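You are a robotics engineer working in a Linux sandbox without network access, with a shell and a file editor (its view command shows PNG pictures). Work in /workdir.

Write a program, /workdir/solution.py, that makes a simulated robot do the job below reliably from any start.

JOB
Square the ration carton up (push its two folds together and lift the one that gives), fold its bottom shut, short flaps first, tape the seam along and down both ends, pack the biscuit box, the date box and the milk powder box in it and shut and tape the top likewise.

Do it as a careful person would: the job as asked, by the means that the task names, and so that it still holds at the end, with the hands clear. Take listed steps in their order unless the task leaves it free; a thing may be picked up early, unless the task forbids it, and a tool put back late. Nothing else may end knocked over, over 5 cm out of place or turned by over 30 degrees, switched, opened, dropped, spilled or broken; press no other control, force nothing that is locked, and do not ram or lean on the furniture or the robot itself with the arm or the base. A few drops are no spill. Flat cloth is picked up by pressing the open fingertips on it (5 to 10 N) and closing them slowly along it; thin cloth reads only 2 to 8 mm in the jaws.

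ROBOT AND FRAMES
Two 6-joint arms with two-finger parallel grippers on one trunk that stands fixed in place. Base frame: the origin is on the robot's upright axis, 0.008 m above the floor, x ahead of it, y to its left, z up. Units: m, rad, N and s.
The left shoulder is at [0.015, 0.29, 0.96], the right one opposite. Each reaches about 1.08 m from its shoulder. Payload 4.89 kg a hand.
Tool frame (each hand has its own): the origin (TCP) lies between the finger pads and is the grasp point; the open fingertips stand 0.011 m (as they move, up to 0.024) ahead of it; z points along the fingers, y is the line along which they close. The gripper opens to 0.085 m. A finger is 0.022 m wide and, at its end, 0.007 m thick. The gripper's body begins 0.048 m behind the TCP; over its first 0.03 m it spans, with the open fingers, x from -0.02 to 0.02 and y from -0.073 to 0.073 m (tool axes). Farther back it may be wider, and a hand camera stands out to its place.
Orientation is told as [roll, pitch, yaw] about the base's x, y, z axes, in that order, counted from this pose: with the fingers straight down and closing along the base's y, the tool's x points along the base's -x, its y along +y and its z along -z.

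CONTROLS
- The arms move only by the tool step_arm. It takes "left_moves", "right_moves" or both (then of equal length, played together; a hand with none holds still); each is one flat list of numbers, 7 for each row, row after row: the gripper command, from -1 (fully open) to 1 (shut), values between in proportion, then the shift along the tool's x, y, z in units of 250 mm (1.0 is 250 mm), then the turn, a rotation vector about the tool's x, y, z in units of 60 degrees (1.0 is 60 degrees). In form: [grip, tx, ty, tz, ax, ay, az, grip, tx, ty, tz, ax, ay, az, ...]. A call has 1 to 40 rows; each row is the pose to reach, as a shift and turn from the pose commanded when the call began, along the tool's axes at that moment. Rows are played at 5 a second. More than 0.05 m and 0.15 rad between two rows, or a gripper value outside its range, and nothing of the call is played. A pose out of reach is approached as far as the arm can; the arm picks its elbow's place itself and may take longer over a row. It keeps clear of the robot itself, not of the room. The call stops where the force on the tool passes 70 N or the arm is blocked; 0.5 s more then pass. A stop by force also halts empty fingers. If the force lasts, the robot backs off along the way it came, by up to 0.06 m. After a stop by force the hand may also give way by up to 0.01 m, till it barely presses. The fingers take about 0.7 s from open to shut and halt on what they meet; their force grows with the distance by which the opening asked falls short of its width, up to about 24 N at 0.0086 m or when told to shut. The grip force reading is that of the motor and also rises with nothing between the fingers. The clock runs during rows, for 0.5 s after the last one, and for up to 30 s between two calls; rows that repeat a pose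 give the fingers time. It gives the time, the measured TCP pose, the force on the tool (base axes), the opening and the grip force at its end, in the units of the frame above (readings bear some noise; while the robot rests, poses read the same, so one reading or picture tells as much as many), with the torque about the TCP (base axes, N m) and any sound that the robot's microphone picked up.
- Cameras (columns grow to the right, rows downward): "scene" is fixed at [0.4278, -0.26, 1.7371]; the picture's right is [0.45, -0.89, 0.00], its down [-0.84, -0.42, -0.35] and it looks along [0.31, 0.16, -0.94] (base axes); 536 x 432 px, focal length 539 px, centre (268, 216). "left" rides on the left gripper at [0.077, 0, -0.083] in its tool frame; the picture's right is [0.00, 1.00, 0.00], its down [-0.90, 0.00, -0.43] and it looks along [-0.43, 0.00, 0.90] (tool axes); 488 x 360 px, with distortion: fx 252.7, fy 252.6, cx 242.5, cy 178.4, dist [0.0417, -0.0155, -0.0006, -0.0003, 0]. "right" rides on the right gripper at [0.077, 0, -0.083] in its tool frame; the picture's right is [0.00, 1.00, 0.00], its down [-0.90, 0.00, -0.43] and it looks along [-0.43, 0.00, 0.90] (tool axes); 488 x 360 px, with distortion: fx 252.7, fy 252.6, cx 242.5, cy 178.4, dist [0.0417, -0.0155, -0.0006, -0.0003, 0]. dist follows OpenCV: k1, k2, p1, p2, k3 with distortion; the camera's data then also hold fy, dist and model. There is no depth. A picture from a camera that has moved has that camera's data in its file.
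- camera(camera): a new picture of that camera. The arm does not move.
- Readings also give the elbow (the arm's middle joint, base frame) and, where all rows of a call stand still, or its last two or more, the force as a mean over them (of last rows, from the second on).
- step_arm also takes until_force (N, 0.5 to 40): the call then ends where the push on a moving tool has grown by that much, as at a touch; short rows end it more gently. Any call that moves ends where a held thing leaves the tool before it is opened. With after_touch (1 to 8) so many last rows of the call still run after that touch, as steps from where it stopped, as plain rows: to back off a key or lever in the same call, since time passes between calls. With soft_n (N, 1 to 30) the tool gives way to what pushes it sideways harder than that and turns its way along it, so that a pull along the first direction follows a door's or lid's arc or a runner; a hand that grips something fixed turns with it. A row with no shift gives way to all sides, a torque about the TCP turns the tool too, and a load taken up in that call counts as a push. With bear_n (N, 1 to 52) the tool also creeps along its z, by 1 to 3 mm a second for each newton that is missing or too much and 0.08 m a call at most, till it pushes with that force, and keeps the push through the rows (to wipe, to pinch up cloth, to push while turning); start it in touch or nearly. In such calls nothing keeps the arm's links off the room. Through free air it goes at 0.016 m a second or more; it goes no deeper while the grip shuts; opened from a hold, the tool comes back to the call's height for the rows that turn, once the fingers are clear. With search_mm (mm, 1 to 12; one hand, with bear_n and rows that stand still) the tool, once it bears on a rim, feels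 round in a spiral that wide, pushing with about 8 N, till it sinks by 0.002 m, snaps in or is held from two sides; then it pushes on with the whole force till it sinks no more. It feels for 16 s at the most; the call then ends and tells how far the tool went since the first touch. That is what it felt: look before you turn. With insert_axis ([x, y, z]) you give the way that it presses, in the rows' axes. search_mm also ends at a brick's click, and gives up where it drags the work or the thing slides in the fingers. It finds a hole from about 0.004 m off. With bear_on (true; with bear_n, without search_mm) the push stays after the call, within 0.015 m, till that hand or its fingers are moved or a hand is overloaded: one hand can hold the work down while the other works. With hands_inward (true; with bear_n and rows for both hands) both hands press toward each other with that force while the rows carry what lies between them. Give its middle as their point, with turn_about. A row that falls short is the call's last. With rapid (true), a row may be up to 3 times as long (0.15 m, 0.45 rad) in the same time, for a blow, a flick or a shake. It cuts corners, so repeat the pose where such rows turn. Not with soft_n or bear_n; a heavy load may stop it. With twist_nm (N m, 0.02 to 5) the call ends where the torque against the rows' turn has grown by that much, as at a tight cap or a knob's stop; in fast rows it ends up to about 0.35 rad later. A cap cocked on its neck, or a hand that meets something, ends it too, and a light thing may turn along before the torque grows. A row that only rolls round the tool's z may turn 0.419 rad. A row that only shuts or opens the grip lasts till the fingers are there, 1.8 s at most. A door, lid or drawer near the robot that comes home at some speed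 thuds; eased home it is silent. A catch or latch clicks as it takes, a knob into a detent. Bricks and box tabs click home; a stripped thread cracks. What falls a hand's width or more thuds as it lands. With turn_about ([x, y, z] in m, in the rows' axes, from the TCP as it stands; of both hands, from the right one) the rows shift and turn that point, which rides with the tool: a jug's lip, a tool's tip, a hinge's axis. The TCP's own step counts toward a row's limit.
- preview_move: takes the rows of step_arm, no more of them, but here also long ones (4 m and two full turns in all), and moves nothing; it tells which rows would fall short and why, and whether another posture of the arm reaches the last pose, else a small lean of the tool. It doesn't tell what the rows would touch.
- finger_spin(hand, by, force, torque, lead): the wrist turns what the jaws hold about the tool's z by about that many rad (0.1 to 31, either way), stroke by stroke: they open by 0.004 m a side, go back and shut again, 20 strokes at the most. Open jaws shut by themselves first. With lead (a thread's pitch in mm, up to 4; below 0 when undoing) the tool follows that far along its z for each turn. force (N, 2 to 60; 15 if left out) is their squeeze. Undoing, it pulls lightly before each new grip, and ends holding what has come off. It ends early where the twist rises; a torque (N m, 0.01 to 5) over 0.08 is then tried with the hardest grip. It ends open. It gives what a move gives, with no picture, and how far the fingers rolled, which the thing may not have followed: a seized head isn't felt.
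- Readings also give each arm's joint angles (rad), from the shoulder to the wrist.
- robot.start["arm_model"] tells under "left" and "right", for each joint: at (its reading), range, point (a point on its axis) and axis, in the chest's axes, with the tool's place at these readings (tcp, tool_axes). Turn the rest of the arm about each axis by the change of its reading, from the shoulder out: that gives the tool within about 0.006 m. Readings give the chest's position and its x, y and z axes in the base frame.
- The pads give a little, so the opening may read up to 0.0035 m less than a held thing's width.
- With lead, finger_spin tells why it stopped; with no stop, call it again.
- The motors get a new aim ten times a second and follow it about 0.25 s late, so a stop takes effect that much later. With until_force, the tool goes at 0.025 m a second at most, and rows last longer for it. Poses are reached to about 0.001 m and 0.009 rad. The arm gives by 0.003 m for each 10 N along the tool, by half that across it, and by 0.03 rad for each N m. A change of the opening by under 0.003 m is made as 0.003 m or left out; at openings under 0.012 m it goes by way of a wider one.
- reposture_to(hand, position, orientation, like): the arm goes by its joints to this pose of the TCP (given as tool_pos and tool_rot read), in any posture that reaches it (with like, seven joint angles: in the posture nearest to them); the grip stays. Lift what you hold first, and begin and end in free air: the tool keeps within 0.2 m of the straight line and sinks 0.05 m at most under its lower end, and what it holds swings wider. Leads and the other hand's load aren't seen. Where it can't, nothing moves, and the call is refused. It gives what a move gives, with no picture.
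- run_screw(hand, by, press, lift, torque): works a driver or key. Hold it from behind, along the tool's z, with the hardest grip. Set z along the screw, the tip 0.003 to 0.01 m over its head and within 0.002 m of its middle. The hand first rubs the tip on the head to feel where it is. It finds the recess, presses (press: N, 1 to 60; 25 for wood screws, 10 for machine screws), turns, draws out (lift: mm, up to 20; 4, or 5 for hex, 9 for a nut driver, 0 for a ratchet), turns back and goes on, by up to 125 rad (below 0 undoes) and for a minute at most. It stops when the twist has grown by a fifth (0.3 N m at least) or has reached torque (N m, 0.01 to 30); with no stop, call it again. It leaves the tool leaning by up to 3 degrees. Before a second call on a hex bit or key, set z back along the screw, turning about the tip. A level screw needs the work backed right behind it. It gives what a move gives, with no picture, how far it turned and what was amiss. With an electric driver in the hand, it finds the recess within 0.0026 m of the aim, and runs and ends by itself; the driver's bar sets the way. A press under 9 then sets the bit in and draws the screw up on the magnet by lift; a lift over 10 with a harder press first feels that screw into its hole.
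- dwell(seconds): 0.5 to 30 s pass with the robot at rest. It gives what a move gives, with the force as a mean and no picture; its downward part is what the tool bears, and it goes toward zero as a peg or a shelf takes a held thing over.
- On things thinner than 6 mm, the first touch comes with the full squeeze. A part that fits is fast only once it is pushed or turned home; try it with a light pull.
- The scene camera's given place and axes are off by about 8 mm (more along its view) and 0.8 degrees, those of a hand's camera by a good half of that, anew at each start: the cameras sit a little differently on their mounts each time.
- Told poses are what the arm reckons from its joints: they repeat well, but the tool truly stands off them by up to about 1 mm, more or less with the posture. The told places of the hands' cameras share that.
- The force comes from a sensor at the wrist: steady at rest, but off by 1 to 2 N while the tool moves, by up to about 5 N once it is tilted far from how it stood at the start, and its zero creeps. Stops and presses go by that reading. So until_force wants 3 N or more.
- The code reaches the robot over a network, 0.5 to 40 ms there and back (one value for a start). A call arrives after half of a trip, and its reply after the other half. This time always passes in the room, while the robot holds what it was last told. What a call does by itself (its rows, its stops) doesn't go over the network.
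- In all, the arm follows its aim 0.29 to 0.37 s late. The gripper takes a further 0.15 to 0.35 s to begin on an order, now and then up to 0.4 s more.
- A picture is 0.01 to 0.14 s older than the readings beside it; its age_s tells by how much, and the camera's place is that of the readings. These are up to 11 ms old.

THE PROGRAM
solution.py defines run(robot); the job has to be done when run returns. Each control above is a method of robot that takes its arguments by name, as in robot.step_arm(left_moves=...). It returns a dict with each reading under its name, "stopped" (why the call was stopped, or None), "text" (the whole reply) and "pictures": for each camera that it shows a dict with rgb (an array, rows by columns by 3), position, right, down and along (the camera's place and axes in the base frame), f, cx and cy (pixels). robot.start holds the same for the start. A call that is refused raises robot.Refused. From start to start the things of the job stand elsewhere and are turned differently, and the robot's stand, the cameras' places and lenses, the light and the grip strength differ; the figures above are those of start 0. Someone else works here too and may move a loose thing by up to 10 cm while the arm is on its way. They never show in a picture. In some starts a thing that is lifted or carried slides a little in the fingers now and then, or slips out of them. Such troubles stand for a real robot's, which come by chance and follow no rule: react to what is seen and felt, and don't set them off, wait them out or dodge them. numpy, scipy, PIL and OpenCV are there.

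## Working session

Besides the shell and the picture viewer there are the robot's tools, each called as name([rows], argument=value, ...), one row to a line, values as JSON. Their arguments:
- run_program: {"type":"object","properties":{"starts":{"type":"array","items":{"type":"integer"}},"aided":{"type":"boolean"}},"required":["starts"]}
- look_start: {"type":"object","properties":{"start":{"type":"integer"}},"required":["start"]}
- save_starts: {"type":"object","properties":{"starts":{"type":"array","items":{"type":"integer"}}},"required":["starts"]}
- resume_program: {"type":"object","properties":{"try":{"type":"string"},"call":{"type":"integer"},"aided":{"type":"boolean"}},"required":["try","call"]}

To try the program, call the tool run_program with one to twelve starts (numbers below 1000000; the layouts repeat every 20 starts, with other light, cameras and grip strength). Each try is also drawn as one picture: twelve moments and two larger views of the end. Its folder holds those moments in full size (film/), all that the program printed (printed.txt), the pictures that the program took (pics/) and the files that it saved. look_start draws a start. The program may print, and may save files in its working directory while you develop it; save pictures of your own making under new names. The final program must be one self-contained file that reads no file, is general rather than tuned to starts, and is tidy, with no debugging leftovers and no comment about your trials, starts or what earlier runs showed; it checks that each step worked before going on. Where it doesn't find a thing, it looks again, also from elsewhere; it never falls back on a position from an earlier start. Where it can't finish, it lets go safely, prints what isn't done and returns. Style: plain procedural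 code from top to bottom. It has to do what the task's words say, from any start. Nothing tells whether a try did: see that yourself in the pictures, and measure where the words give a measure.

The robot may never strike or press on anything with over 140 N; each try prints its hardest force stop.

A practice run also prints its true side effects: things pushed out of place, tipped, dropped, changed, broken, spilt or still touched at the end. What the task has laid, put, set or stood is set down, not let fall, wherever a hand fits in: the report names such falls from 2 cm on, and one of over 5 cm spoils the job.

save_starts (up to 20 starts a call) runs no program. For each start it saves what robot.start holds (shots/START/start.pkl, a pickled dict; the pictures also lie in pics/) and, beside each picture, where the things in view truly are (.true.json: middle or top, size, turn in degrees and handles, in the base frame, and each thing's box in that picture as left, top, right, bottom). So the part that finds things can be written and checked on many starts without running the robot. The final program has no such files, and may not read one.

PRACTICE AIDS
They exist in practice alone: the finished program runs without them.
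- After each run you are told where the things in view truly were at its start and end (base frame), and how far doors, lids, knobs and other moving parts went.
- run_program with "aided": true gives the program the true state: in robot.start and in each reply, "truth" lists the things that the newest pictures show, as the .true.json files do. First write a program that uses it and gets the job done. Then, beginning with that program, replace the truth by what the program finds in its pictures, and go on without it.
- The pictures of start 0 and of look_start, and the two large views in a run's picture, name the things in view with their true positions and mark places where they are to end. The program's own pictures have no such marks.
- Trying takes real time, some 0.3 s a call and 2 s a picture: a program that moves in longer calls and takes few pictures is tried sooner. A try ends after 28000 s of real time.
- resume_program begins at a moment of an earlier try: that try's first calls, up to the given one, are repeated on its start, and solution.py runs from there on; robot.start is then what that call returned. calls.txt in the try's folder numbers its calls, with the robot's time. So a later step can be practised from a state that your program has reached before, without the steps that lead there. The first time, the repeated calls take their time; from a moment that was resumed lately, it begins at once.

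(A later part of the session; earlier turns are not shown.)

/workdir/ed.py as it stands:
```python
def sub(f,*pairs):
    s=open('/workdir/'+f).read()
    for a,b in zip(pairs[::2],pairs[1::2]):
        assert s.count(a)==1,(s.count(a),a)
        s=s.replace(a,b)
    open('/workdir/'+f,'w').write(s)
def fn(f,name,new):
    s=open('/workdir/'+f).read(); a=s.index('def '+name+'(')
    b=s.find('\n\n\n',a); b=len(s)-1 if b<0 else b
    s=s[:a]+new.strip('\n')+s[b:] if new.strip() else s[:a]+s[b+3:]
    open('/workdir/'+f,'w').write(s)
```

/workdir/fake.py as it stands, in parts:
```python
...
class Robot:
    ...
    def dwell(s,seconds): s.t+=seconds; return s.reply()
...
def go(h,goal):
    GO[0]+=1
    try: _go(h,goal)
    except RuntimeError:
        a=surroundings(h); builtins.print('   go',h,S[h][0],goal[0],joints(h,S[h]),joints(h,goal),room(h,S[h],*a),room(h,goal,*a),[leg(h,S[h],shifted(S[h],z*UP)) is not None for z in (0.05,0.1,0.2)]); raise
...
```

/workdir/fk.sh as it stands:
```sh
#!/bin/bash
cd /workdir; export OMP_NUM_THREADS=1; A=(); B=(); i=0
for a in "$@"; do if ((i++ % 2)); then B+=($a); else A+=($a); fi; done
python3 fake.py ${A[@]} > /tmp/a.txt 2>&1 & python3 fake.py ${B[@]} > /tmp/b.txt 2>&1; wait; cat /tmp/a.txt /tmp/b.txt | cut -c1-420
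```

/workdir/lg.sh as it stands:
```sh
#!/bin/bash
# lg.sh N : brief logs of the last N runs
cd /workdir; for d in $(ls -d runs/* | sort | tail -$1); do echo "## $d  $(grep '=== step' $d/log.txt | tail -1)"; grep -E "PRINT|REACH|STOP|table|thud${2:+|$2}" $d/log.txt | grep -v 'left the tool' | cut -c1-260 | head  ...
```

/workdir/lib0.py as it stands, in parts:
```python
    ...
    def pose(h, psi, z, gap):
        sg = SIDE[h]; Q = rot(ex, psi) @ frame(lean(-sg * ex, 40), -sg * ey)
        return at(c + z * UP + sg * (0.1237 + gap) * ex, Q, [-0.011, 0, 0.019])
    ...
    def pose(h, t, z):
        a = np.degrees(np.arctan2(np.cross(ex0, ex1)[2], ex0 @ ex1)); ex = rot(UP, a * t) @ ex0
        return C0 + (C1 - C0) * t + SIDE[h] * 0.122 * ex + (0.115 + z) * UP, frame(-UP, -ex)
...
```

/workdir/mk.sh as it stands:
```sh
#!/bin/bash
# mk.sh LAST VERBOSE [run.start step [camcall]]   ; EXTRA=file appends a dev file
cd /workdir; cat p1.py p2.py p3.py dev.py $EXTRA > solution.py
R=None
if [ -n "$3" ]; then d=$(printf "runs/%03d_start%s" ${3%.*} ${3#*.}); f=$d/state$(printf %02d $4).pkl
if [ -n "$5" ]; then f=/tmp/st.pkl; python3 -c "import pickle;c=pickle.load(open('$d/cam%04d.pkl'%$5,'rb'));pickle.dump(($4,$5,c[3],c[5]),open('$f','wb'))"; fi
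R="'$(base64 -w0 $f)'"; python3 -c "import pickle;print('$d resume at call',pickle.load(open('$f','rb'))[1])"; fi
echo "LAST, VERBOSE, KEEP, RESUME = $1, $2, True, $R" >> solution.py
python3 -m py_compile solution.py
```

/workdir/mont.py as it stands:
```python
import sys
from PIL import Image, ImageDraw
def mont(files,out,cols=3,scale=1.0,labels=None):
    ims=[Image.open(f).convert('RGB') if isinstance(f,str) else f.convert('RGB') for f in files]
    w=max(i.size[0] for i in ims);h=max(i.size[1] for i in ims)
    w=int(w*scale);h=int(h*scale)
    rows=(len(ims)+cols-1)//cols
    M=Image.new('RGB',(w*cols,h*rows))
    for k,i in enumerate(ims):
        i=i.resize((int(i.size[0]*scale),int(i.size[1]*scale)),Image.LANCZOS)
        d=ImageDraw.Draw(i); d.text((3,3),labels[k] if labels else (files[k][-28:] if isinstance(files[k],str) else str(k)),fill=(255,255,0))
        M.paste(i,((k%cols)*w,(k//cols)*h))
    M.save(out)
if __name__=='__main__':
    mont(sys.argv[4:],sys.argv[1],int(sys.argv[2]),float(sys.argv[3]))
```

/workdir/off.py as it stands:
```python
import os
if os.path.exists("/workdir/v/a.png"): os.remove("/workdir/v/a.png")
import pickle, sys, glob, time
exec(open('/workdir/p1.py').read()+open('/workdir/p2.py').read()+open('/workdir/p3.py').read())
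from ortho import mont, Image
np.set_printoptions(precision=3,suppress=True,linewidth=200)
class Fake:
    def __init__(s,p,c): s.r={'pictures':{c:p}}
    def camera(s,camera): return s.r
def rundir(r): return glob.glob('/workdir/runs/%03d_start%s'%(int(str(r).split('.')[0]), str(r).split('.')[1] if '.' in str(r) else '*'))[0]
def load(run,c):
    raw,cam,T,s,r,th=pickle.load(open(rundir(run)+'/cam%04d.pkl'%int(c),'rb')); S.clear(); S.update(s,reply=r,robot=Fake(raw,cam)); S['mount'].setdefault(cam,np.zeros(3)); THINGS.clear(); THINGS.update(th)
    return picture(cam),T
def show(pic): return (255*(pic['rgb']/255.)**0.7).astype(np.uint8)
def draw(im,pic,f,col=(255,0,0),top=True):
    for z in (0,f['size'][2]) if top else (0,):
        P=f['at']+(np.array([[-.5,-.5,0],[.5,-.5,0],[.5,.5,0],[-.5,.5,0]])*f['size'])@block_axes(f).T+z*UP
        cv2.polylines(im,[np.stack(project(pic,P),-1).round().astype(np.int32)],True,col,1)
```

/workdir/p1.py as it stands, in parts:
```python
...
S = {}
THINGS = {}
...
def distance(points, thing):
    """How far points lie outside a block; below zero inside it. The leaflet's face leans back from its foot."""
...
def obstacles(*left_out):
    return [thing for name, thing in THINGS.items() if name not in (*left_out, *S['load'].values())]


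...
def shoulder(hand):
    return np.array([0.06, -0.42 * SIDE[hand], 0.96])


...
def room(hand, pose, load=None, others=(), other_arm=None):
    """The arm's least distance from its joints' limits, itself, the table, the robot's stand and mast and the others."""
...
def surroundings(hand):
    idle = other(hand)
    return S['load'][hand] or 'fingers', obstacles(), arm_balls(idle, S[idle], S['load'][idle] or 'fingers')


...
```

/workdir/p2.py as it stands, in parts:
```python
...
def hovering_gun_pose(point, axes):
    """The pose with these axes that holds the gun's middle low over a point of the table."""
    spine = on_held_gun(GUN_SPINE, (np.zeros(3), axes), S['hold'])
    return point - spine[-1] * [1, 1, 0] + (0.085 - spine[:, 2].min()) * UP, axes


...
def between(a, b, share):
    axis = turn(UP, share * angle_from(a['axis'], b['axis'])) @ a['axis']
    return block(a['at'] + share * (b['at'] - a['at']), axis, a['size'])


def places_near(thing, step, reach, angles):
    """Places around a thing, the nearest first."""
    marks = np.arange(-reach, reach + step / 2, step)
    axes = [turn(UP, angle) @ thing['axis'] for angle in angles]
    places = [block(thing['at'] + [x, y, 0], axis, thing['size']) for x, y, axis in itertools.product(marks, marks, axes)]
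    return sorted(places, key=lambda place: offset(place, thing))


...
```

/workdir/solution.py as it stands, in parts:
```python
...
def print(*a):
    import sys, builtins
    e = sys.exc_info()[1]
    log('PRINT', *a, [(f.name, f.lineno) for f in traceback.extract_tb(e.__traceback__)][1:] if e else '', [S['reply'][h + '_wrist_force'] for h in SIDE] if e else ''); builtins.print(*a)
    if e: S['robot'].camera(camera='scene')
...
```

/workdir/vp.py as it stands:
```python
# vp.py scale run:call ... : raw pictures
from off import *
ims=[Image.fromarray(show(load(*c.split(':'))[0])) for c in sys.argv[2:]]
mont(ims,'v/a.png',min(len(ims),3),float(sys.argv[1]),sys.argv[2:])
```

```bash
cd /workdir; cat > e.py <<'E'
from ed import *
fn('p2.py','open_spot','''
def open_spot(orientations=()):
    """A point between the gun's place and the carton, far from all things and edges, where the gun can be held in these ways."""
    def space(point):
        return min(0.2, 0.9 - np.linalg.norm(point - shoulder('right')), -distance(point, S['table top']),
                   *(distance(point, thing) for thing in obstacles('tape gun')))

    points = [place['at'] for place in places_near(between(S['gun place'], THINGS['carton'], 0.5), 0.02, 0.2, [0])]
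    for point in sorted(points, key=lambda point: -space(point)):
        if all(room('right', hovering_gun_pose(point, axes), *surroundings('right')) > 0.015 for axes in orientations):
            return point if space(point) > 0.1 or not orientations else None
''')
fn('p3.py','carry_gun','''
def carry_gun(goal):
    """Carry the gun to a pose. If it has to swing round for that, do so low over an open spot."""
    start = S['right']
    spot = open_spot([start[1], goal[1]]) if Rotation.from_matrix(start[1].T @ goal[1]).magnitude() > 1.5 else None
    if spot is not None:
        go('right', hovering_gun_pose(spot, start[1]))
        go('right', hovering_gun_pose(spot, goal[1]))
    go('right', goal)
''')
E
python3 e.py; (./fk.sh 0 1 4 9 7 17 5 16) | grep carry: | sed 's/{.*carry://' | cut -d, -f1-4
```

```text
0  [13+58+12 len1.21 h0.36 edge0.15/0 leaf0, 24+49+13 len1.50 h0.36 edge0.11/3 leaf0, 13+50+13 len1.01 h0.26 edge0.15/0 leaf0, 21+44+13 len1.22 h0.26 edge0.11/3 leaf0]} t=1242 cpu=14
4  [9+44+20 len0.69 h0.24 edge0.19/0 leaf10, 45+38+8 len1.36 h0.37 edge0.21/0 leaf0, 9+41+18 len0.60 h0.16 edge0.23/0 leaf11, 34+38+8 len0.99 h0.17 edge0.21/0 leaf0]} t=1130 cpu=24 
7  [7 len0.09 h0.08 edge0.26/0 leaf0, 61 len0.78 h0.36 edge0.19/0 leaf48, 24+29+72 len1.41 h0.27 edge0.03/6 leaf0, 72+35+14 len1.35 h0.26 edge0.22/0 leaf7
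5  [7+52+22 len0.80 h0.30 edge0.17/0 leaf10, 35+51+7 len1.04 h0.37 edge0.14/0 leaf0, 7+51+21 len0.69 h0.17 edge0.20/0 leaf12, 31+51+7 len0.93 h0.17 edge0.14/0 leaf0]} t=1097 cpu=26 
1  [40+59+18 len1.40 h0.26 edge0.18/0 leaf6, 29+55+40 len1.64 h0.27 edge0.07/4 leaf3, 40+59+18 len1.40 h0.26 edge0.18/0 leaf7, 29+55+40 len1.50 h0.26 edge0.07/5 leaf0]} t=1152 cpu=15 
9  [6+59+18 len0.83 h0.24 edge0.17/0 leaf6, 32+55+6 len1.12 h0.27 edge0.03/13 leaf0, 6+59+16 len0.73 h0.16 edge0.17/0 leaf7, 29+55+6 len1.02 h0.17 edge0.03/13 leaf0]} t=1156 cpu=9
17  [9+52+23 len1.07 h0.26 edge0.03/5 leaf18, 48+47+9 len1.62 h0.37 edge0.03/10 leaf14, 9+50+23 len0.94 h0.26 edge0.03/5 leaf20, 37+47+9 len1.24 h0.26 edge0.03/9 leaf11]} t=1146 cpu=12
16  [17+49+19 len0.87 h0.24 edge0.20/0 leaf9, 36+43+18 len1.31 h0.37 edge0.17/0 leaf0, 17+48+16 len0.77 h0.16 edge0.21/0 leaf9, 32+43+18 len1.20 h0.17 edge0.17/0 leaf0]} t=1097 cpu=21
```

```bash
cd /workdir; ./mk.sh 10 1
```

```text
(no output)
```

run_program(starts=[20,25,27,37], aided=true)

```text
start 20: the program ran to its end; ended at 930 s after 376 calls; force stops 0; side effects: none; picture: runs/062_start20/film.png
truly, at the start (base frame, m): ration carton middle [0.697, -0.189, 0.75], turned -49.0 degrees; biscuit box middle [0.494, 0.052, 0.766], turned -106.0 degrees; ration carton inside top [0.663, -0.219, 0.837], turned -49.0 degrees; date box middle [0.733, 0.071, 0.764], turned -52.0 degrees; milk powder box middle [0.613, 0.162, 0.768], turned -49.0 degrees; ration carton left bottom flap middle [0.606, -0.222, 0.757], turned to 0.0 degrees (shut 90.0, open 0.0); ration carton front bottom flap middle [0.626, -0.251, 0.75], turned to 0.0 degrees (shut 90.0, open 0.0); ration carton left top flap middle [0.741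, -0.104, 0.757], turned to 0.0 degrees (shut 90.0, open 0.0); ration carton back bottom flap middle [0.738, -0.379, 0.76], turned to 0.0 degrees (shut 90.0, open 0.0); ration carton left wall middle [0.673, -0.163, 0.757], turned to 2.0 degrees (shut 90.0, open 0.0); ration carton front top flap middle [0.767, -0.128, 0.75], turned to 0.0 degrees (shut 90.0, open 0.0); ration carton back wall middle [0.808, -0.317, 0.76], turned to 178.0 degrees (shut 90.0, open 0.0)
truly, at the end (base frame, m): ration carton middle [0.501, -0.07, 0.885], turned -18.0 degrees; biscuit box middle [0.515, 0.252, 0.766], turned -136.0 degrees; ration carton inside top [0.528, 0.013, 0.929], turned -18.0 degrees; date box middle [0.892, 0.249, 0.764], turned -53.0 degrees; milk powder box middle [0.734, 0.28, 0.768], turned -50.0 degrees
truly, parts that move: ration carton left bottom flap turns from 90 (shut) to 0 (open) degrees: 0 at the start, 0 to 92 on the way, 90 at the end; ration carton front bottom flap turns from 90 (shut) to 0 (open) degrees: 0 at the start, -0.4 to 90.3 on the way, 90.2 at the end; ration carton left top flap turns from 90 (shut) to 0 (open) degrees: 0 at the start, -0.1 to 0 on the way, -0.1 at the end; ration carton back bottom flap turns from 90 (shut) to 0 (open) degrees: 0 at the start, 0 to 90.3 on the way, 90.3 at the end; ration carton left wall turns from 90 (shut) to 0 (open) degrees: 2 at the start, 2 to 130.6 on the way, 89.5 at the end; ration carton front top flap turns from 90 (shut) to 0 (open) degrees: 0 at the start, -0.7 to 0.9 on the way, -0.4 at the end; ration carton back wall turns from 90 (shut) to 0 (open) degrees: 178 at the start, 49.4 to 178 on the way, 90.5 at the end; ration carton back top flap turns from 90 (shut) to 0 (open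) degrees: 0 at the start, 0 to 2.1 on the way, 1.6 at the end
The carton is packed and taped.

start 25: the program ran to its end; ended at 981 s after 372 calls; force stops 1, the hardest at 70 N; side effects: ration gun is still touched; picture: runs/062_start25/film.png
truly, at the start (base frame, m): ration carton middle [0.48, -0.117, 0.739], turned -88.0 degrees; biscuit box middle [0.435, 0.238, 0.755], turned -172.0 degrees; ration carton inside top [0.435, -0.119, 0.825], turned -88.0 degrees; date box middle [0.376, 0.088, 0.753], turned 76.0 degrees; milk powder box middle [0.591, 0.187, 0.757], turned 45.0 degrees; ration carton back top flap middle [0.581, -0.283, 0.748], turned to 0.0 degrees (shut 90.0, open 0.0); ration carton back wall middle [0.487, -0.287, 0.748], turned to 178.0 degrees (shut 90.0, open 0.0); ration carton front top flap middle [0.573, -0.113, 0.739], turned to 0.0 degrees (shut 90.0, open 0.0); red tape gun middle [0.548, -0.479, 0.766], turned 16.0 degrees; ration carton left top flap middle [0.568, -0.079, 0.746], turned to 0.0 degrees (shut 90.0, open 0.0); ration carton back bottom flap middle [0.393, -0.291, 0.748], turned to 0.0 degrees (shut 90.0, open 0.0); leaflet middle [0.812, -0.056, 0.87], turned -85.0 degrees; ration carton left wall middle [0.478, -0.082, 0.746], turned to 2.0 degrees (shut 90.0, open 0.0); ration carton front bottom flap middle [0.386, -0.121, 0.739], turned to 0.0 degrees (shut 90.0, open 0.0); ration carton left bottom flap middle [0.388, -0.086, 0.746], turned to 0.0 degrees (shut 90.0, open 0.0)
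truly, at the end (base frame, m): ration carton middle [0.461, -0.051, 0.873], turned -27.0 degrees; biscuit box middle [0.435, 0.238, 0.755], turned -172.0 degrees; ration carton inside top [0.5, 0.026, 0.918], turned -27.0 degrees; date box middle [0.296, 0.209, 0.753], turned 76.0 degrees; milk powder box middle [0.592, 0.326, 0.757], turned 45.0 degrees; red tape gun middle [0.733, -0.219, 0.835], turned 149.0 degrees; leaflet middle [0.899, -0.014, 0.87], turned -66.0 degrees; ration carton right top flap middle [0.61, -0.029, 0.783], turned to 0.0 degrees (shut 90.0, open 0.0); ration carton right bottom flap middle [0.571, -0.009, 0.922], turned to 87.8 degrees (shut 90.0, open 0.0); ration carton front top flap middle [0.461, -0.051, 0.78], turned to 0.8 degrees (shut 90.0, open 0.0); ration carton front bottom flap middle [0.477, -0.021, 0.951], turned to 52.2 degrees (shut 90.0, open 0.0); ration carton back bottom flap middle [0.525, 0.073, 0.951], turned to 52.1 degrees (shut 90.0, open 0.0); ration carton back wall middle [0.541, 0.103, 0.873], turned to 90.6 degrees (shut 90.0, open 0.0); ration carton back top flap middle [0.54, 0.102, 0.78], turned to 1.0 degrees (shut 90.0, open 0.0)
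truly, parts that move: ration carton back top flap turns from 90 (shut) to 0 (open) degrees: 0 at the start, 0 to 1.8 on the way, 1 at the end; ration carton back wall turns from 90 (shut) to 0 (open) degrees: 178 at the start, 48.9 to 178 on the way, 90.6 at the end; ration carton front top flap turns from 90 (shut) to 0 (open) degrees: 0 at the start, -0.5 to 0.9 on the way, 0.8 at the end; ration carton left top flap turns from 90 (shut) to 0 (open) degrees: 0 at the start, 0 to 0 on the way, -0 at the end; ration carton back bottom flap turns from 90 (shut) to 0 (open) degrees: 0 at the start, 0 to 90.3 on the way, 52.1 at the end; ration carton left wall turns from 90 (shut) to 0 (open) degrees: 2 at the start, 2 to 131.1 on the way, 89.4 at the end; ration carton front bottom flap turns from 90 (shut) to 0 (open) degrees: 0 at the start, 0 to 90.3 on the way, 52.2 at the end; ration carton left bottom flap turns from 90 (shut) to 0 (open) degrees: 0 at the start, -0.2 to 92.1 on the way, 88.6 at the end
Trying again, since the tape gun slipped out of the fingers
Trying again, since the tape gun slipped out of the fingers
Trying again, since stopped in row 3 (right hand): the force on the tool passed its limit at 70 N (the readings are from after the stop); the commanded pose is now the measured one
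Trying again, since the tape gun slipped out of the fingers
Trying again, since no clear way for the right hand
Trying again, since no clear way for the right hand
Trying again, since no clear way for the right hand
Stopped, since no clear way for the right hand. Not done: taping the bottom, laying the tape gun down, tipping the carton on its end, standing it upright, bringing it within reach, packing the biscuit box, packing the date box, packing the milk powder box, shutting the top, taping the top, putting the tape gun back.

start 27: the program ran to its end; ended at 1100 s after 481 calls; force stops 0; side effects: none; picture: runs/062_start27/film.png
truly, at the start (base frame, m): ration carton middle [0.471, -0.069, 0.749], turned -83.0 degrees; biscuit box middle [0.526, 0.202, 0.765], turned -42.0 degrees; ration carton inside top [0.427, -0.074, 0.836], turned -83.0 degrees; date box middle [0.803, 0.128, 0.763], turned -159.0 degrees; milk powder box middle [0.684, 0.091, 0.767], turned -87.0 degrees; ration carton back wall middle [0.492, -0.237, 0.759], turned to 178.0 degrees (shut 90.0, open 0.0); ration carton back top flap middle [0.585, -0.226, 0.759], turned to 0.0 degrees (shut 90.0, open 0.0); ration carton back bottom flap middle [0.399, -0.249, 0.759], turned to 0.0 degrees (shut 90.0, open 0.0); ration carton front top flap middle [0.564, -0.057, 0.749], turned to 0.0 degrees (shut 90.0, open 0.0); ration carton left wall middle [0.466, -0.034, 0.756], turned to 2.0 degrees (shut 90.0, open 0.0); ration carton front bottom flap middle [0.378, -0.081, 0.749], turned to 0.0 degrees (shut 90.0, open 0.0); red tape gun middle [0.487, -0.475, 0.776], turned -8.0 degrees; ration carton left top flap middle [0.556, -0.023, 0.756], turned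 to 0.0 degrees (shut 90.0, open 0.0); leaflet middle [0.814, -0.226, 0.88], turned -112.0 degrees; ration carton left bottom flap middle [0.377, -0.045, 0.756], turned to 0.0 degrees (shut 90.0, open 0.0)
truly, at the end (base frame, m): ration carton middle [0.496, -0.066, 0.884], turned -18.0 degrees; biscuit box middle [0.506, 0.242, 0.765], turned -42.0 degrees; ration carton inside top [0.522, 0.017, 0.929], turned -18.0 degrees; date box middle [0.803, 0.128, 0.763], turned -159.0 degrees; milk powder box middle [0.745, 0.251, 0.767], turned -87.0 degrees
truly, parts that move: ration carton back wall turns from 90 (shut) to 0 (open) degrees: 178 at the start, 48.9 to 178 on the way, 91.4 at the end; ration carton back top flap turns from 90 (shut) to 0 (open) degrees: 0 at the start, 0 to 2.6 on the way, 1.9 at the end; ration carton back bottom flap turns from 90 (shut) to 0 (open) degrees: 0 at the start, 0 to 90.3 on the way, 90 at the end; ration carton front top flap turns from 90 (shut) to 0 (open) degrees: 0 at the start, -1.3 to 0.7 on the way, 0.3 at the end; ration carton left wall turns from 90 (shut) to 0 (open) degrees: 2 at the start, 2 to 131.1 on the way, 88.6 at the end; ration carton front bottom flap turns from 90 (shut) to 0 (open) degrees: 0 at the start, 0 to 90.3 on the way, 89.9 at the end; ration carton left top flap turns from 90 (shut) to 0 (open) degrees: 0 at the start, 0 to 0 on the way, -0 at the end; ration carton left bottom flap turns from 90 (shut) to 0 (open) degrees: 0 at the start, 0 to 92.9 on the way, 89.7 at the end
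Trying again, since the tape does not take
The carton is packed and taped.

start 37: the program ran to its end; ended at 904 s after 379 calls; force stops 0; side effects: none; picture: runs/062_start37/film.png
truly, at the start (base frame, m): ration carton middle [0.458, -0.173, 0.751], turned -100.0 degrees; biscuit box middle [0.374, 0.062, 0.768], turned -117.0 degrees; ration carton inside top [0.414, -0.165, 0.838], turned -100.0 degrees; date box middle [0.492, 0.021, 0.766], turned 146.0 degrees; milk powder box middle [0.568, 0.163, 0.77], turned -175.0 degrees; leaflet middle [0.775, -0.236, 0.882], turned -113.0 degrees; ration carton back top flap middle [0.521, -0.357, 0.761], turned to 0.0 degrees (shut 90.0, open 0.0); ration carton front top flap middle [0.55, -0.189, 0.751], turned to 0.0 degrees (shut 90.0, open 0.0); ration carton back wall middle [0.428, -0.34, 0.761], turned to 178.0 degrees (shut 90.0, open 0.0); ration carton left top flap middle [0.552, -0.154, 0.758], turned to 0.0 degrees (shut 90.0, open 0.0); ration carton left wall middle [0.464, -0.138, 0.758], turned to 2.0 degrees (shut 90.0, open 0.0); red tape gun middle [0.469, -0.664, 0.779], turned 19.0 degrees; ration carton back bottom flap middle [0.336, -0.324, 0.761], turned to 0.0 degrees (shut 90.0, open 0.0)
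truly, at the end (base frame, m): ration carton middle [0.499, -0.065, 0.886], turned -19.0 degrees; biscuit box middle [0.893, 0.203, 0.768], turned -117.0 degrees; ration carton inside top [0.528, 0.017, 0.931], turned -19.0 degrees; date box middle [0.773, 0.12, 0.766], turned 147.0 degrees; milk powder box middle [0.508, 0.244, 0.77], turned -175.0 degrees; red tape gun middle [0.472, -0.662, 0.779], turned 19.0 degrees
truly, parts that move: ration carton back top flap turns from 90 (shut) to 0 (open) degrees: 0 at the start, -0.4 to 2.1 on the way, 2.1 at the end; ration carton front top flap turns from 90 (shut) to 0 (open) degrees: 0 at the start, -0.7 to 1.1 on the way, -0.2 at the end; ration carton back wall turns from 90 (shut) to 0 (open) degrees: 178 at the start, 48.8 to 178 on the way, 89 at the end; ration carton left top flap turns from 90 (shut) to 0 (open) degrees: 0 at the start, 0 to 0 on the way, -0 at the end; ration carton left wall turns from 90 (shut) to 0 (open) degrees: 2 at the start, 2 to 131.2 on the way, 91 at the end; ration carton back bottom flap turns from 90 (shut) to 0 (open) degrees: 0 at the start, 0 to 90.3 on the way, 90.3 at the end; ration carton left bottom flap turns from 90 (shut) to 0 (open) degrees: 0 at the start, 0 to 92.3 on the way, 90 at the end; ration carton front bottom flap turns from 90 (shut) to 0 (open) degrees: 0 at the start, 0 to 90.3 on the way, 90.2 at the end
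The carton is packed and taped.
```

```bash
cd /workdir; ./lg.sh 4 "walls|hold \(|hold None|pick gun|DRAG" 30 | cut -c1-190
```

```text
## runs/062_start20   354 === step 10 put_gun_back t=859
   4 === step 1 feel_table t=3
  31 table 0.7469 [0.748] {'scene': array([  0.8, -13.3,   0. ]), 'left': array([ 3.1, -1.4,  0.9]), 'right': array([-1.3,  0.7, -0.4])}
 126 walls [ 0.68  -0.016] -78.0 wall 24.0 ERR [-3.  1.] mm 0.0 deg bw=157
 151 walls [ 0.681 -0.021] -77.6 wall 83.8 ERR [3. 1.] mm 0.4 deg bw=99 rw=81
 174 walls [ 0.681 -0.021] -77.7 wall 86.5 ERR [2. 1.] mm 0.3 deg bw=96 rw=84
 246 pick gun (48, 0) heel 0 spot [ 0.731 -0.247]
 258 hold (47, 0.002)
 280 hold (47, 0.002)
 306 hold (47, 0.002)
 335 hold (46, 0.002)
 343 hold (46, 0.002)
 373 PRINT The carton is packed and taped.  
## runs/062_start25   228 === step 9 tape_seam t=595
   7 === step 1 feel_table t=8
  31 table 0.7361 [0.737] {'scene': array([ 8.1, 13.4,  0. ]), 'left': array([ 4.3, -5.4,  1.3]), 'right': array([-3.5,  0.8, -1.1])}
 111 walls [ 0.479 -0.058] -88.3 wall 24.9 None bw=156
 132 walls [ 0.478 -0.061] -87.9 wall 84.0 None bw=100 rw=80
 153 walls [ 0.478 -0.062] -87.6 wall 88.7 None bw=95 rw=85
 231 pick gun (48, 0) heel 0 spot [ 0.509 -0.323]
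 241    ['heard: thud'] [1.4, 0.1, 4.8]
 241 PRINT Trying again, since the tape gun slipped out of the fingers [('tape_seam', 1471), ('carry_gun', 1144), ('go', 384), ('play', 284)] [[-3.3, 0.4, 7.6], [1.4, 0.1, 4.8]]
 248 pick gun (48, 0) heel 90 spot [ 0.509 -0.323]
 263 pick gun (40, -4) heel 0 spot [ 0.509 -0.323]
 273 PRINT Trying again, since the tape gun slipped out of the fingers [('tape_seam', 1471), ('carry_gun', 1143), ('go', 384), ('play', 284)] [[-1.5, -0.8, 5.3], [0.8, 0.3, 2.7]]
 286 DRAG gun
 297 STOP stopped in row 3 (right hand): the force on the tool passed its limit at 70 N (the readings are from after the
 297 PRINT Trying again, since stopped in row 3 (right hand): the force on the tool passed its limit at 70 N (the readings are from after the stop); the commanded pose is now the measured on
 308 pick gun (32, 0) heel 180 spot [ 0.509 -0.323]
 325 pick gun (48, 0) heel 90 spot [ 0.509 -0.323]
 336 pick gun (40, 0) heel 0 spot [ 0.509 -0.323]
 346    ['heard: thud'] [1.4, 0.4, 5.2]
 346 PRINT Trying again, since the tape gun slipped out of the fingers [('tape_seam', 1471), ('carry_gun', 1144), ('go', 384), ('play', 284)] [[-1.2, -0.2, 3.2], [1.4, 0.4, 5.2]]
 359 pick gun (48, -4) heel 0 spot [ 0.509 -0.323]
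 365 PRINT Trying again, since no clear way for the right hand [('tape_seam', 1471), ('carry_gun', 1142), ('go', 383), ('require', 231)] [[-1.5, -0.4, 4.1], [0.9, 0.3, -2.3]]
 366 PRINT Trying again, since no clear way for the right hand [('clear_hands', 992), ('set_gun_down', 1168), ('carry_gun', 1142), ('go', 383), ('require', 231)] [[-1.5, -0.4, 4.1], [0.9, 0.
 367 PRINT Trying again, since no clear way for the right hand [('clear_hands', 992), ('set_gun_down', 1168), ('carry_gun', 1142), ('go', 383), ('require', 231)] [[-1.5, -0.4, 4.1], [0.9, 0.
 368 PRINT Stopped, since no clear way for the right hand. Not done: taping the bottom, laying the tape gun down, tipping the carton on its end, standing it upright, bringing it within reach
## runs/062_start27   458 === step 10 put_gun_back t=1017
   4 === step 1 feel_table t=3
  27 table 0.7464 [0.747] {'scene': array([-12.4,   1.6,   0. ]), 'left': array([0.8, 0.8, 0.2]), 'right': array([-1.7, -3.2, -0.5])}
 101 walls [ 0.503 -0.048] -93.1 wall 28.0 ERR [-3.  0.] mm -0.1 deg bw=157
 121 walls [ 0.499 -0.055] -92.7 wall 83.7 ERR [ 4. -4.] mm 0.3 deg bw=98 rw=82
 141 walls [ 0.499 -0.054] -93.0 wall 86.1 ERR [ 4. -4.] mm 0.0 deg bw=95 rw=85
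 216 pick gun (20, 0) heel 0 spot [ 0.47  -0.292]
 228 pick gun (48, 0) heel 0 spot [ 0.47  -0.292]
 243 hold (44, 0.004)
 264 hold (44, 0.004)
 296 hold (44, 0.004)
 318 hold (42, 0.004)
 327 hold (42, 0.004)
 334 hold (42, 0.004)
 340 PRINT Trying again, since the tape does not take [('tape_seam', 1488), ('lay_tape', 1658), ('lay_tape', 1458)] [[-0.5, 1.1, 24.0], [-0.3, 0.6, -3.8]]
 352 pick gun (48, 0) heel 0 spot [ 0.47  -0.292]
 367 hold (45, 0.002)
 387 hold (44, 0.002)
 416 hold (44, 0.002)
 438 hold (43, 0.002)
 447 hold (44, 0.002)
 478 PRINT The carton is packed and taped.  
## runs/062_start37   359 === step 10 put_gun_back t=823
   4 === step 1 feel_table t=3
  27 table 0.7483 [0.75] {'scene': array([-1.8, 10.2,  0. ]), 'left': array([ 0.8, -0.5,  0.3]), 'right': array([-0.7,  3.1, -0.2])}
 117 walls [ 0.514 -0.017] -100.5 wall 26.4 ERR [-4.  1.] mm -0.5 deg bw=156
 140 walls [ 0.513 -0.023] -100.4 wall 83.6 ERR [2. 1.] mm -0.4 deg bw=98 rw=82
 163 walls [ 0.514 -0.023] -100.1 wall 86.4 ERR [2. 1.] mm -0.1 deg bw=95 rw=85
 240 pick gun (48, 0) heel 0 spot [ 0.441 -0.505]
 254 hold (43, 0.002)
 275 hold (43, 0.002)
 308 hold (43, 0.002)
 335 hold (42, 0.0)
 344 hold (42, 0.0)
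 377 PRINT The carton is packed and taped.  
```

```bash
cd /workdir; sed -n '/step 9/,$p' runs/062_start25/log.txt | grep -v PRINT | cut -c1-130; sed -n '236,242p;268,274p;340,347p' runs/062_start25/calls.txt | tr '\n' ' '; echo; sed -n '/ 296 hold/,/ 340 PRINT/p' runs/062_start27/log.txt | tail -22 | cut -c1-110; sed -n '/ 438 hold/,/step 10/p' runs/062_start27/log.txt | cut -c1-110
```

```text
 228 === step 9 tape_seam t=595
 231 see tape gun [ 0.55  -0.478] heel0 16 h0.058 fit 0.84 ERR [2. 0.] mm 0.1 deg tilt 0
 231 pick gun (48, 0) heel 0 spot [ 0.509 -0.323]
 233 see tape gun [ 0.549 -0.479] heel0 16 h0.058 fit 0.57 ERR [ 1. -0.] mm -0.1 deg tilt 0
 236 grip {'right': 0.0} [(0.022, 27.5)]
 241 STOP stopped in row 12 (right hand): the held thing left the tool; the commanded pose is now the measured one
 241    ['heard: thud'] [1.4, 0.1, 4.8]
 243 grip {'right': 0.012} [(0.0119, 0.0)]
 246 see tape gun [ 0.691 -0.357] heel0 169 h0.058 fit 0.48 ERR [ 4. 24.] mm 6.9 deg tilt 90
 248 see tape gun [ 0.694 -0.333] heel90 162 h0.130 fit 0.82 ERR [5. 1.] mm 0.0 deg tilt 90
 248 pick gun (48, 0) heel 90 spot [ 0.509 -0.323]
 252 grip {'right': 0.0} [(0.058, 27.8)]
 259 grip {'right': 0.08499999999999999} [(0.0853, 0.1)]
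 263 see tape gun [ 0.537 -0.496] heel0 -16 h0.058 fit 0.84 ERR [2. 2.] mm -0.6 deg tilt 0
 263 pick gun (40, -4) heel 0 spot [ 0.509 -0.323]
 265 see tape gun [ 0.535 -0.497] heel0 -16 h0.058 fit 0.72 ERR [-0.  0.] mm -0.6 deg tilt 0
 268 grip {'right': 0.0} [(0.022, 27.9)]
 273 STOP stopped in row 20 (right hand): the held thing left the tool; the commanded pose is now the measured one
 275 grip {'right': 0.012} [(0.0119, 0.1)]
 278 see tape gun None  tilt None
 280 see tape gun None  tilt None
 282 see tape gun [ 0.785 -0.212] heel180 -76 h0.065 fit 0.54  tilt None
 284 see tape gun [ 0.803 -0.203] heel180 -76 h0.065 fit 0.82 ERR [-1. -5.] mm -1.0 deg tilt 176
 286 see leaflet [ 0.89  -0.023]  -69 h0.265 fit 0.74  tilt None
 286 DRAG gun
 294 press right 11.4/12 went 13.1 calls 5 [ 0.803 -0.241  0.818]
 296 press right 10.8/12 went 1.1 calls 1 [ 0.776 -0.247  0.818]
 297 STOP stopped in row 3 (right hand): the force on the tool passed its limit at 70 N (the readings are from after the
 299 grip {'right': 0.012} [(0.0115, 0.1)]
 305 see tape gun [ 0.788 -0.206] heel180 -74 h0.065 fit 0.70 ERR [2. 4.] mm 3.0 deg tilt 176
 308 see leaflet [ 0.89  -0.025]  -67 h0.265 fit 0.72  tilt None
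 308 pick gun (32, 0) heel 180 spot [ 0.509 -0.323]
 312 grip {'right': 0.0} [(0.022, 27.8)]
 320 grip {'right': 0.055} [(0.0554, 0.1)]
 323 see tape gun [ 0.481 -0.449] heel90 59 h0.130 fit 0.72 ERR [ 2. 12.] mm 7.0 deg tilt 90
 325 see tape gun [ 0.486 -0.455] heel90 54 h0.130 fit 0.66 ERR [-1.  5.] mm 1.5 deg tilt 90
 325 pick gun (48, 0) heel 90 spot [ 0.509 -0.323]
 329 grip {'right': 0.0} [(0.054, 27.7)]
 333 grip {'right': 0.08499999999999999} [(0.0853, 0.1)]
 336 see tape gun [ 0.544 -0.491] heel0 -15 h0.058 fit 0.84 ERR [2. 2.] mm 0.3 deg tilt 0
 336 pick gun (40, 0) heel 0 spot [ 0.509 -0.323]
 338 see tape gun [ 0.542 -0.492] heel0 -15 h0.058 fit 0.72 ERR [1. 0.] mm -0.1 deg tilt 0
 341 grip {'right': 0.0} [(0.022, 27.8)]
 346 STOP stopped in row 9 (right hand): the held thing left the tool; the commanded pose is now the measured one
 346    ['heard: thud'] [1.4, 0.4, 5.2]
 348 grip {'right': 0.012} [(0.0119, 0.0)]
 351 see tape gun None  tilt 0
 353 see tape gun None  tilt 0
 355 see tape gun [ 0.723 -0.227] heel0 152 h0.058 fit 0.63 ERR [6. 9.] mm -0.7 deg tilt 0
 357 see tape gun [ 0.73  -0.222] heel0 153 h0.058 fit 0.65 ERR [3. 1.] mm -0.2 deg tilt 0
 359 see leaflet [ 0.89  -0.024]  -66 h0.265 fit 0.75  tilt None
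 359 pick gun (48, -4) heel 0 spot [ 0.509 -0.323]
 361 see tape gun [ 0.731 -0.222] heel0 153 h0.058 fit 0.54 ERR [2. 1.] mm -0.4 deg tilt 0
 364 grip {'right': 0.0} [(0.022, 27.2)]
 370 grip {'left': 0.061700000000000005} [(0.0619, 0.2)]
236 613.7 s step_arm 237 615.3 s step_arm 238 617.3 s step_arm 239 625.9 s step_arm 240 628.3 s step_arm 241 631.7 s step_arm 242 631.7 s camera 268 703.1 s step_arm 269 704.7 s step_arm 270 713.7 s step_arm 271 720.3 s step_arm 272 721.1 s step_arm 273 726.0 s step_arm 274 726.0 s camera 340 896.1 s step_arm 341 898.1 s step_arm 342 900.0 s step_arm 343 909.1 s step_arm 344 915.7 s step_arm 345 923.8 s step_arm 346 926.6 s step_arm 347 926.6 s camera 
 303    ['heard: rip'] [0.2, 0.1, 2.9]
 303 press right 7.1/6 went 0.0 calls 0 [0.547 0.002 1.134]
 304 press right 7.3/6 went 0.0 calls 0 [0.537 0.005 1.134]
 305    ['heard: rip'] [1.0, 0.2, 2.3]
 305 press right 6.5/6 went 0.0 calls 0 [0.527 0.008 1.134]
 306 press right 7.4/6 went 0.0 calls 0 [0.517 0.012 1.134]
 307    ['heard: rip'] [-0.4, 0.1, 2.9]
 307 press right 7.1/6 went 0.0 calls 0 [0.508 0.015 1.134]
 308 press right 7.2/6 went 0.0 calls 0 [0.498 0.019 1.134]
 309    ['heard: rip'] [0.0, 1.0, 3.7]
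 312 press right 6.4/6 went -0.1 calls 3 [0.489 0.022 1.134]
 313 press right 6.1/6 went 0.0 calls 0 [0.479 0.025 1.134]
 314    ['heard: rip'] [0.3, 0.0, 3.1]
 314 press right 7.3/6 went 0.0 calls 0 [0.469 0.029 1.134]
 315 taped (0.01, 0) (0.112, 0) -5 (48, 0) hold 44 0.004 calls 20
 318 hold (42, 0.004)
 325 press right 7.0/6 went 7.1 calls 6 [0.27  0.097 1.061]
 327 hold (42, 0.004)
 332 press right 8.4/8 went 7.0 calls 4 [0.269 0.098 1.061]
 334 hold (42, 0.004)
 339 press right 10.7/10 went 8.3 calls 4 [0.271 0.097 1.061]
 340 PRINT Trying again, since the tape does not take [('tape_seam', 1488), ('lay_tape', 1658), ('lay_tape', 1
 438 hold (43, 0.002)
 445 press right 6.1/6 went 5.4 calls 6 [0.267 0.098 1.061]
 446 taped (0.124, -0.012) (0.124, -0.012) 55 (48, 0) hold 43 0.002 calls 9
 447 hold (44, 0.002)
 450    ['heard: rip'] [-3.8, 2.5, -2.6]
 453 press right 6.5/6 went 5.8 calls 5 [0.267 0.098 1.043]
 454    ['heard: rip'] [-6.2, 2.7, -0.6]
 454 press right 6.7/6 went 0.0 calls 0 [0.267 0.098 1.032]
 455 press right 6.2/6 went 0.0 calls 0 [0.267 0.098 1.021]
 456 taped (0.124, -0.03) (0.124, -0.053) 55 (48, 0) hold 44 0.002 calls 10
 457    ['heard: snap'] [-0.7, 0.4, -3.5]
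 458 === step 10 put_gun_back t=1017
```

```bash
cd /workdir; python3 vp.py 0.8 62.25:242 62.25:274 62.25:298 62.25:347 62.25:366 62.25:283 2>&1 | tail -1; ls runs/062_start25/cam02[78]* runs/062_start25/cam03[45]* | xargs -n1 basename | tr '\n' ' '
```

```text
FileNotFoundError: [Errno 2] No such file or directory: '/workdir/runs/062_start25/cam0283.pkl'
cam0274.pkl cam0278.pkl cam0280.pkl cam0282.pkl cam0284.pkl cam0286.pkl cam0347.pkl cam0351.pkl cam0353.pkl cam0355.pkl cam0357.pkl cam0359.pkl 
```

```bash
cd /workdir; python3 vp.py 0.8 62.25:242 62.25:274 62.25:298 62.25:347 62.25:366 62.25:284
```

```text
(no output)
```

View /workdir/v/a.png

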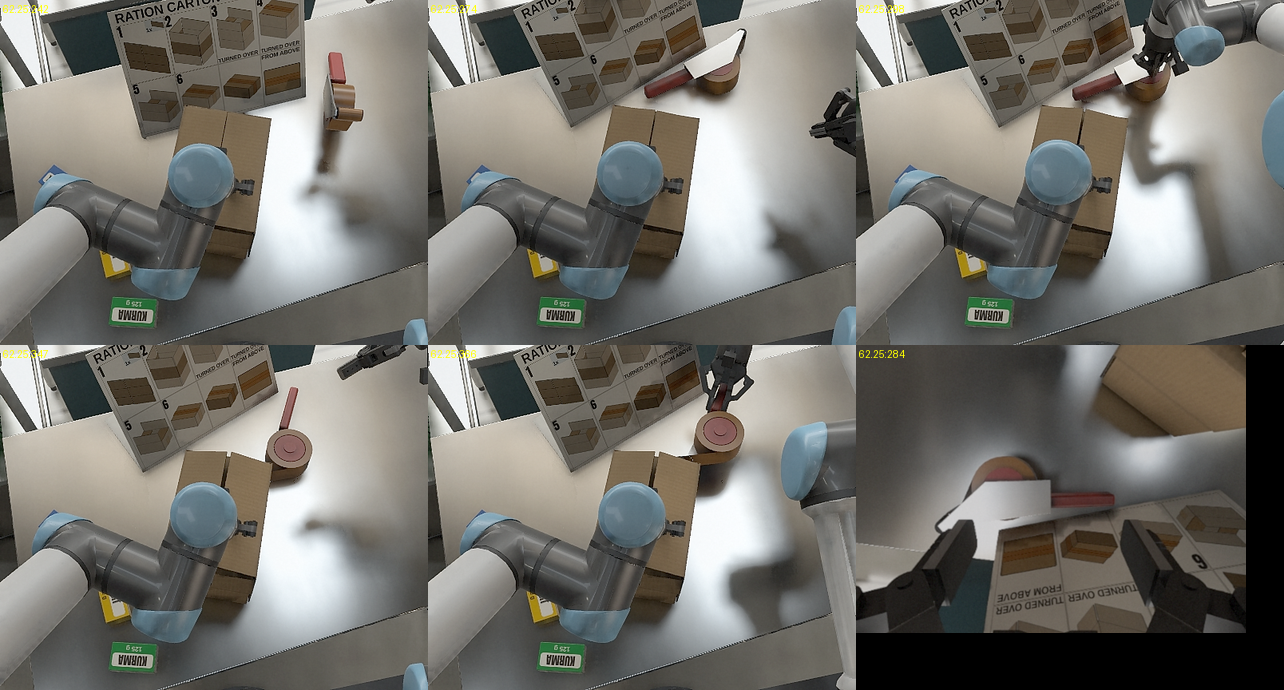

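```bash
cd /workdir; cat > peek.py <<'E'
def run(robot):
    r = robot.start
    for k in range(4):
        p = robot.camera(camera='right')
        print(r['time_s'], r['right_tool_pos'], r['right_tool_rot'], r['right_wrist_force'], r['right_ft_torque'], r['right_grip_width'], r['right_gripper_force'], [(t['centre'], t.get('tilt')) for t in p['truth'] if 'gun' in t['name']])
        if k == 0: robot.camera(camera='scene')
        r = robot.dwell(seconds=1.5)
E
cp peek.py solution.py
```

```text
(no output)
```

resume_program(try="runs/062_start25", call=240, aided=true)

```text
start 25: the program ran to its end; ended at 636 s after 9 calls; force stops 0; side effects: ration carton back bottom is still touched; ration carton front bottom is still touched; ration gun is still touched; picture: runs/063_start25/film.png
truly, at the start (base frame, m): ration carton middle [0.48, -0.117, 0.739], turned -88.0 degrees; biscuit box middle [0.435, 0.238, 0.755], turned -172.0 degrees; ration carton inside top [0.435, -0.119, 0.825], turned -88.0 degrees; date box middle [0.376, 0.088, 0.753], turned 76.0 degrees; milk powder box middle [0.591, 0.187, 0.757], turned 45.0 degrees; ration carton back top flap middle [0.581, -0.283, 0.748], turned to 0.0 degrees (shut 90.0, open 0.0); ration carton back wall middle [0.487, -0.287, 0.748], turned to 178.0 degrees (shut 90.0, open 0.0); ration carton front top flap middle [0.573, -0.113, 0.739], turned to 0.0 degrees (shut 90.0, open 0.0); red tape gun middle [0.548, -0.479, 0.766], turned 16.0 degrees; ration carton left top flap middle [0.568, -0.079, 0.746], turned to 0.0 degrees (shut 90.0, open 0.0); ration carton back bottom flap middle [0.393, -0.291, 0.748], turned to 0.0 degrees (shut 90.0, open 0.0); leaflet middle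 [0.812, -0.056, 0.87], turned -85.0 degrees; ration carton left wall middle [0.478, -0.082, 0.746], turned to 2.0 degrees (shut 90.0, open 0.0); ration carton front bottom flap middle [0.386, -0.121, 0.739], turned to 0.0 degrees (shut 90.0, open 0.0); ration carton left bottom flap middle [0.388, -0.086, 0.746], turned to 0.0 degrees (shut 90.0, open 0.0)
truly, at the end (base frame, m): ration carton middle [0.477, -0.085, 0.873], turned -21.0 degrees; biscuit box middle [0.435, 0.238, 0.755], turned -172.0 degrees; ration carton inside top [0.507, -0.003, 0.918], turned -21.0 degrees; date box middle [0.296, 0.209, 0.753], turned 76.0 degrees; milk powder box middle [0.592, 0.326, 0.757], turned 45.0 degrees; ration carton left bottom flap middle [0.435, 0.024, 0.92], turned to 90.0 degrees (shut 90.0, open 0.0); ration carton front bottom flap middle [0.492, -0.044, 0.924], turned to 90.3 degrees (shut 90.0, open 0.0); ration carton back bottom flap middle [0.525, 0.037, 0.924], turned to 90.3 degrees (shut 90.0, open 0.0); red tape gun middle [0.57, -0.403, 0.929], turned 158.0 degrees; ration carton left wall middle [0.394, 0.039, 0.873], turned to 89.3 degrees (shut 90.0, open 0.0); ration carton back wall middle [0.54, 0.077, 0.873], turned to 90.7 degrees (shut 90.0, open 0.0); ration carton right bottom flap middle [0.582, -0.031, 0.92], turned to 90.0 degrees (shut 90.0, open 0.0); ration carton left top flap middle [0.394, 0.039, 0.783], turned to -0.0 degrees (shut 90.0, open 0.0); ration carton right wall middle [0.622, -0.047, 0.873], turned to 89.3 degrees (shut 90.0, open 0.0); ration carton front top flap middle [0.477, -0.085, 0.78], turned to -0.5 degrees (shut 90.0, open 0.0); leaflet middle [0.812, -0.056, 0.87], turned -85.0 degrees
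truly, parts that move: ration carton back top flap turns from 90 (shut) to 0 (open) degrees: 0 at the start, 0 to 1.8 on the way, 1.8 at the end; ration carton back wall turns from 90 (shut) to 0 (open) degrees: 178 at the start, 48.9 to 178 on the way, 90.7 at the end; ration carton front top flap turns from 90 (shut) to 0 (open) degrees: 0 at the start, -0.5 to 0.5 on the way, -0.5 at the end; ration carton left top flap turns from 90 (shut) to 0 (open) degrees: 0 at the start, 0 to 0 on the way, -0 at the end; ration carton back bottom flap turns from 90 (shut) to 0 (open) degrees: 0 at the start, 0 to 90.3 on the way, 90.3 at the end; ration carton left wall turns from 90 (shut) to 0 (open) degrees: 2 at the start, 2 to 131.1 on the way, 89.3 at the end; ration carton front bottom flap turns from 90 (shut) to 0 (open) degrees: 0 at the start, 0 to 90.3 on the way, 90.3 at the end; ration carton left bottom flap turns from 90 (shut) to 0 (open) degrees: 0 at the start, -0.2 to 92.1 on the way, 90 at the end
628.3 [0.574, -0.4083, 0.9795] [0.59, -0.644, 0.824] [1.1, 0.8, 0.6] [-0.58, 0.09, 0.06] 0.022 27.9 [([0.57, -0.403, 0.929], 90)]
630.3 [0.5745, -0.4083, 0.9797] [0.588, -0.643, 0.824] [1.4, 0.6, 0.4] [-0.54, 0.13, 0.09] 0.022 28.3 [([0.57, -0.403, 0.929], 90)]
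632.3 [0.5745, -0.4083, 0.9797] [0.588, -0.643, 0.824] [1.4, 0.2, 0.6] [-0.52, 0.12, 0.09] 0.022 27.7 [([0.57, -0.403, 0.929], 90)]
634.3 [0.5745, -0.4083, 0.9797] [0.588, -0.643, 0.824] [1.2, 0.1, 0.2] [-0.48, 0.11, 0.07] 0.022 28.3 [([0.57, -0.403, 0.929], 90)]
```

```bash
cd /workdir; d=$(ls -d runs/* | tail -1); python3 -c "
from PIL import Image
from ortho import mont
import glob
f=sorted(glob.glob('$d/pics/*.png')); print(f)
mont([Image.open(x).point(lambda v:255*(v/255)**0.7) for x in f[-5:-2]],'v/a.png',3,0.85,[x[-14:] for x in f[-5:-2]])"
```

```text
['runs/063_start25/pics/285_right.png', 'runs/063_start25/pics/286_scene.png', 'runs/063_start25/pics/288_right.png', 'runs/063_start25/pics/290_right.png', 'runs/063_start25/pics/292_right.png']
```

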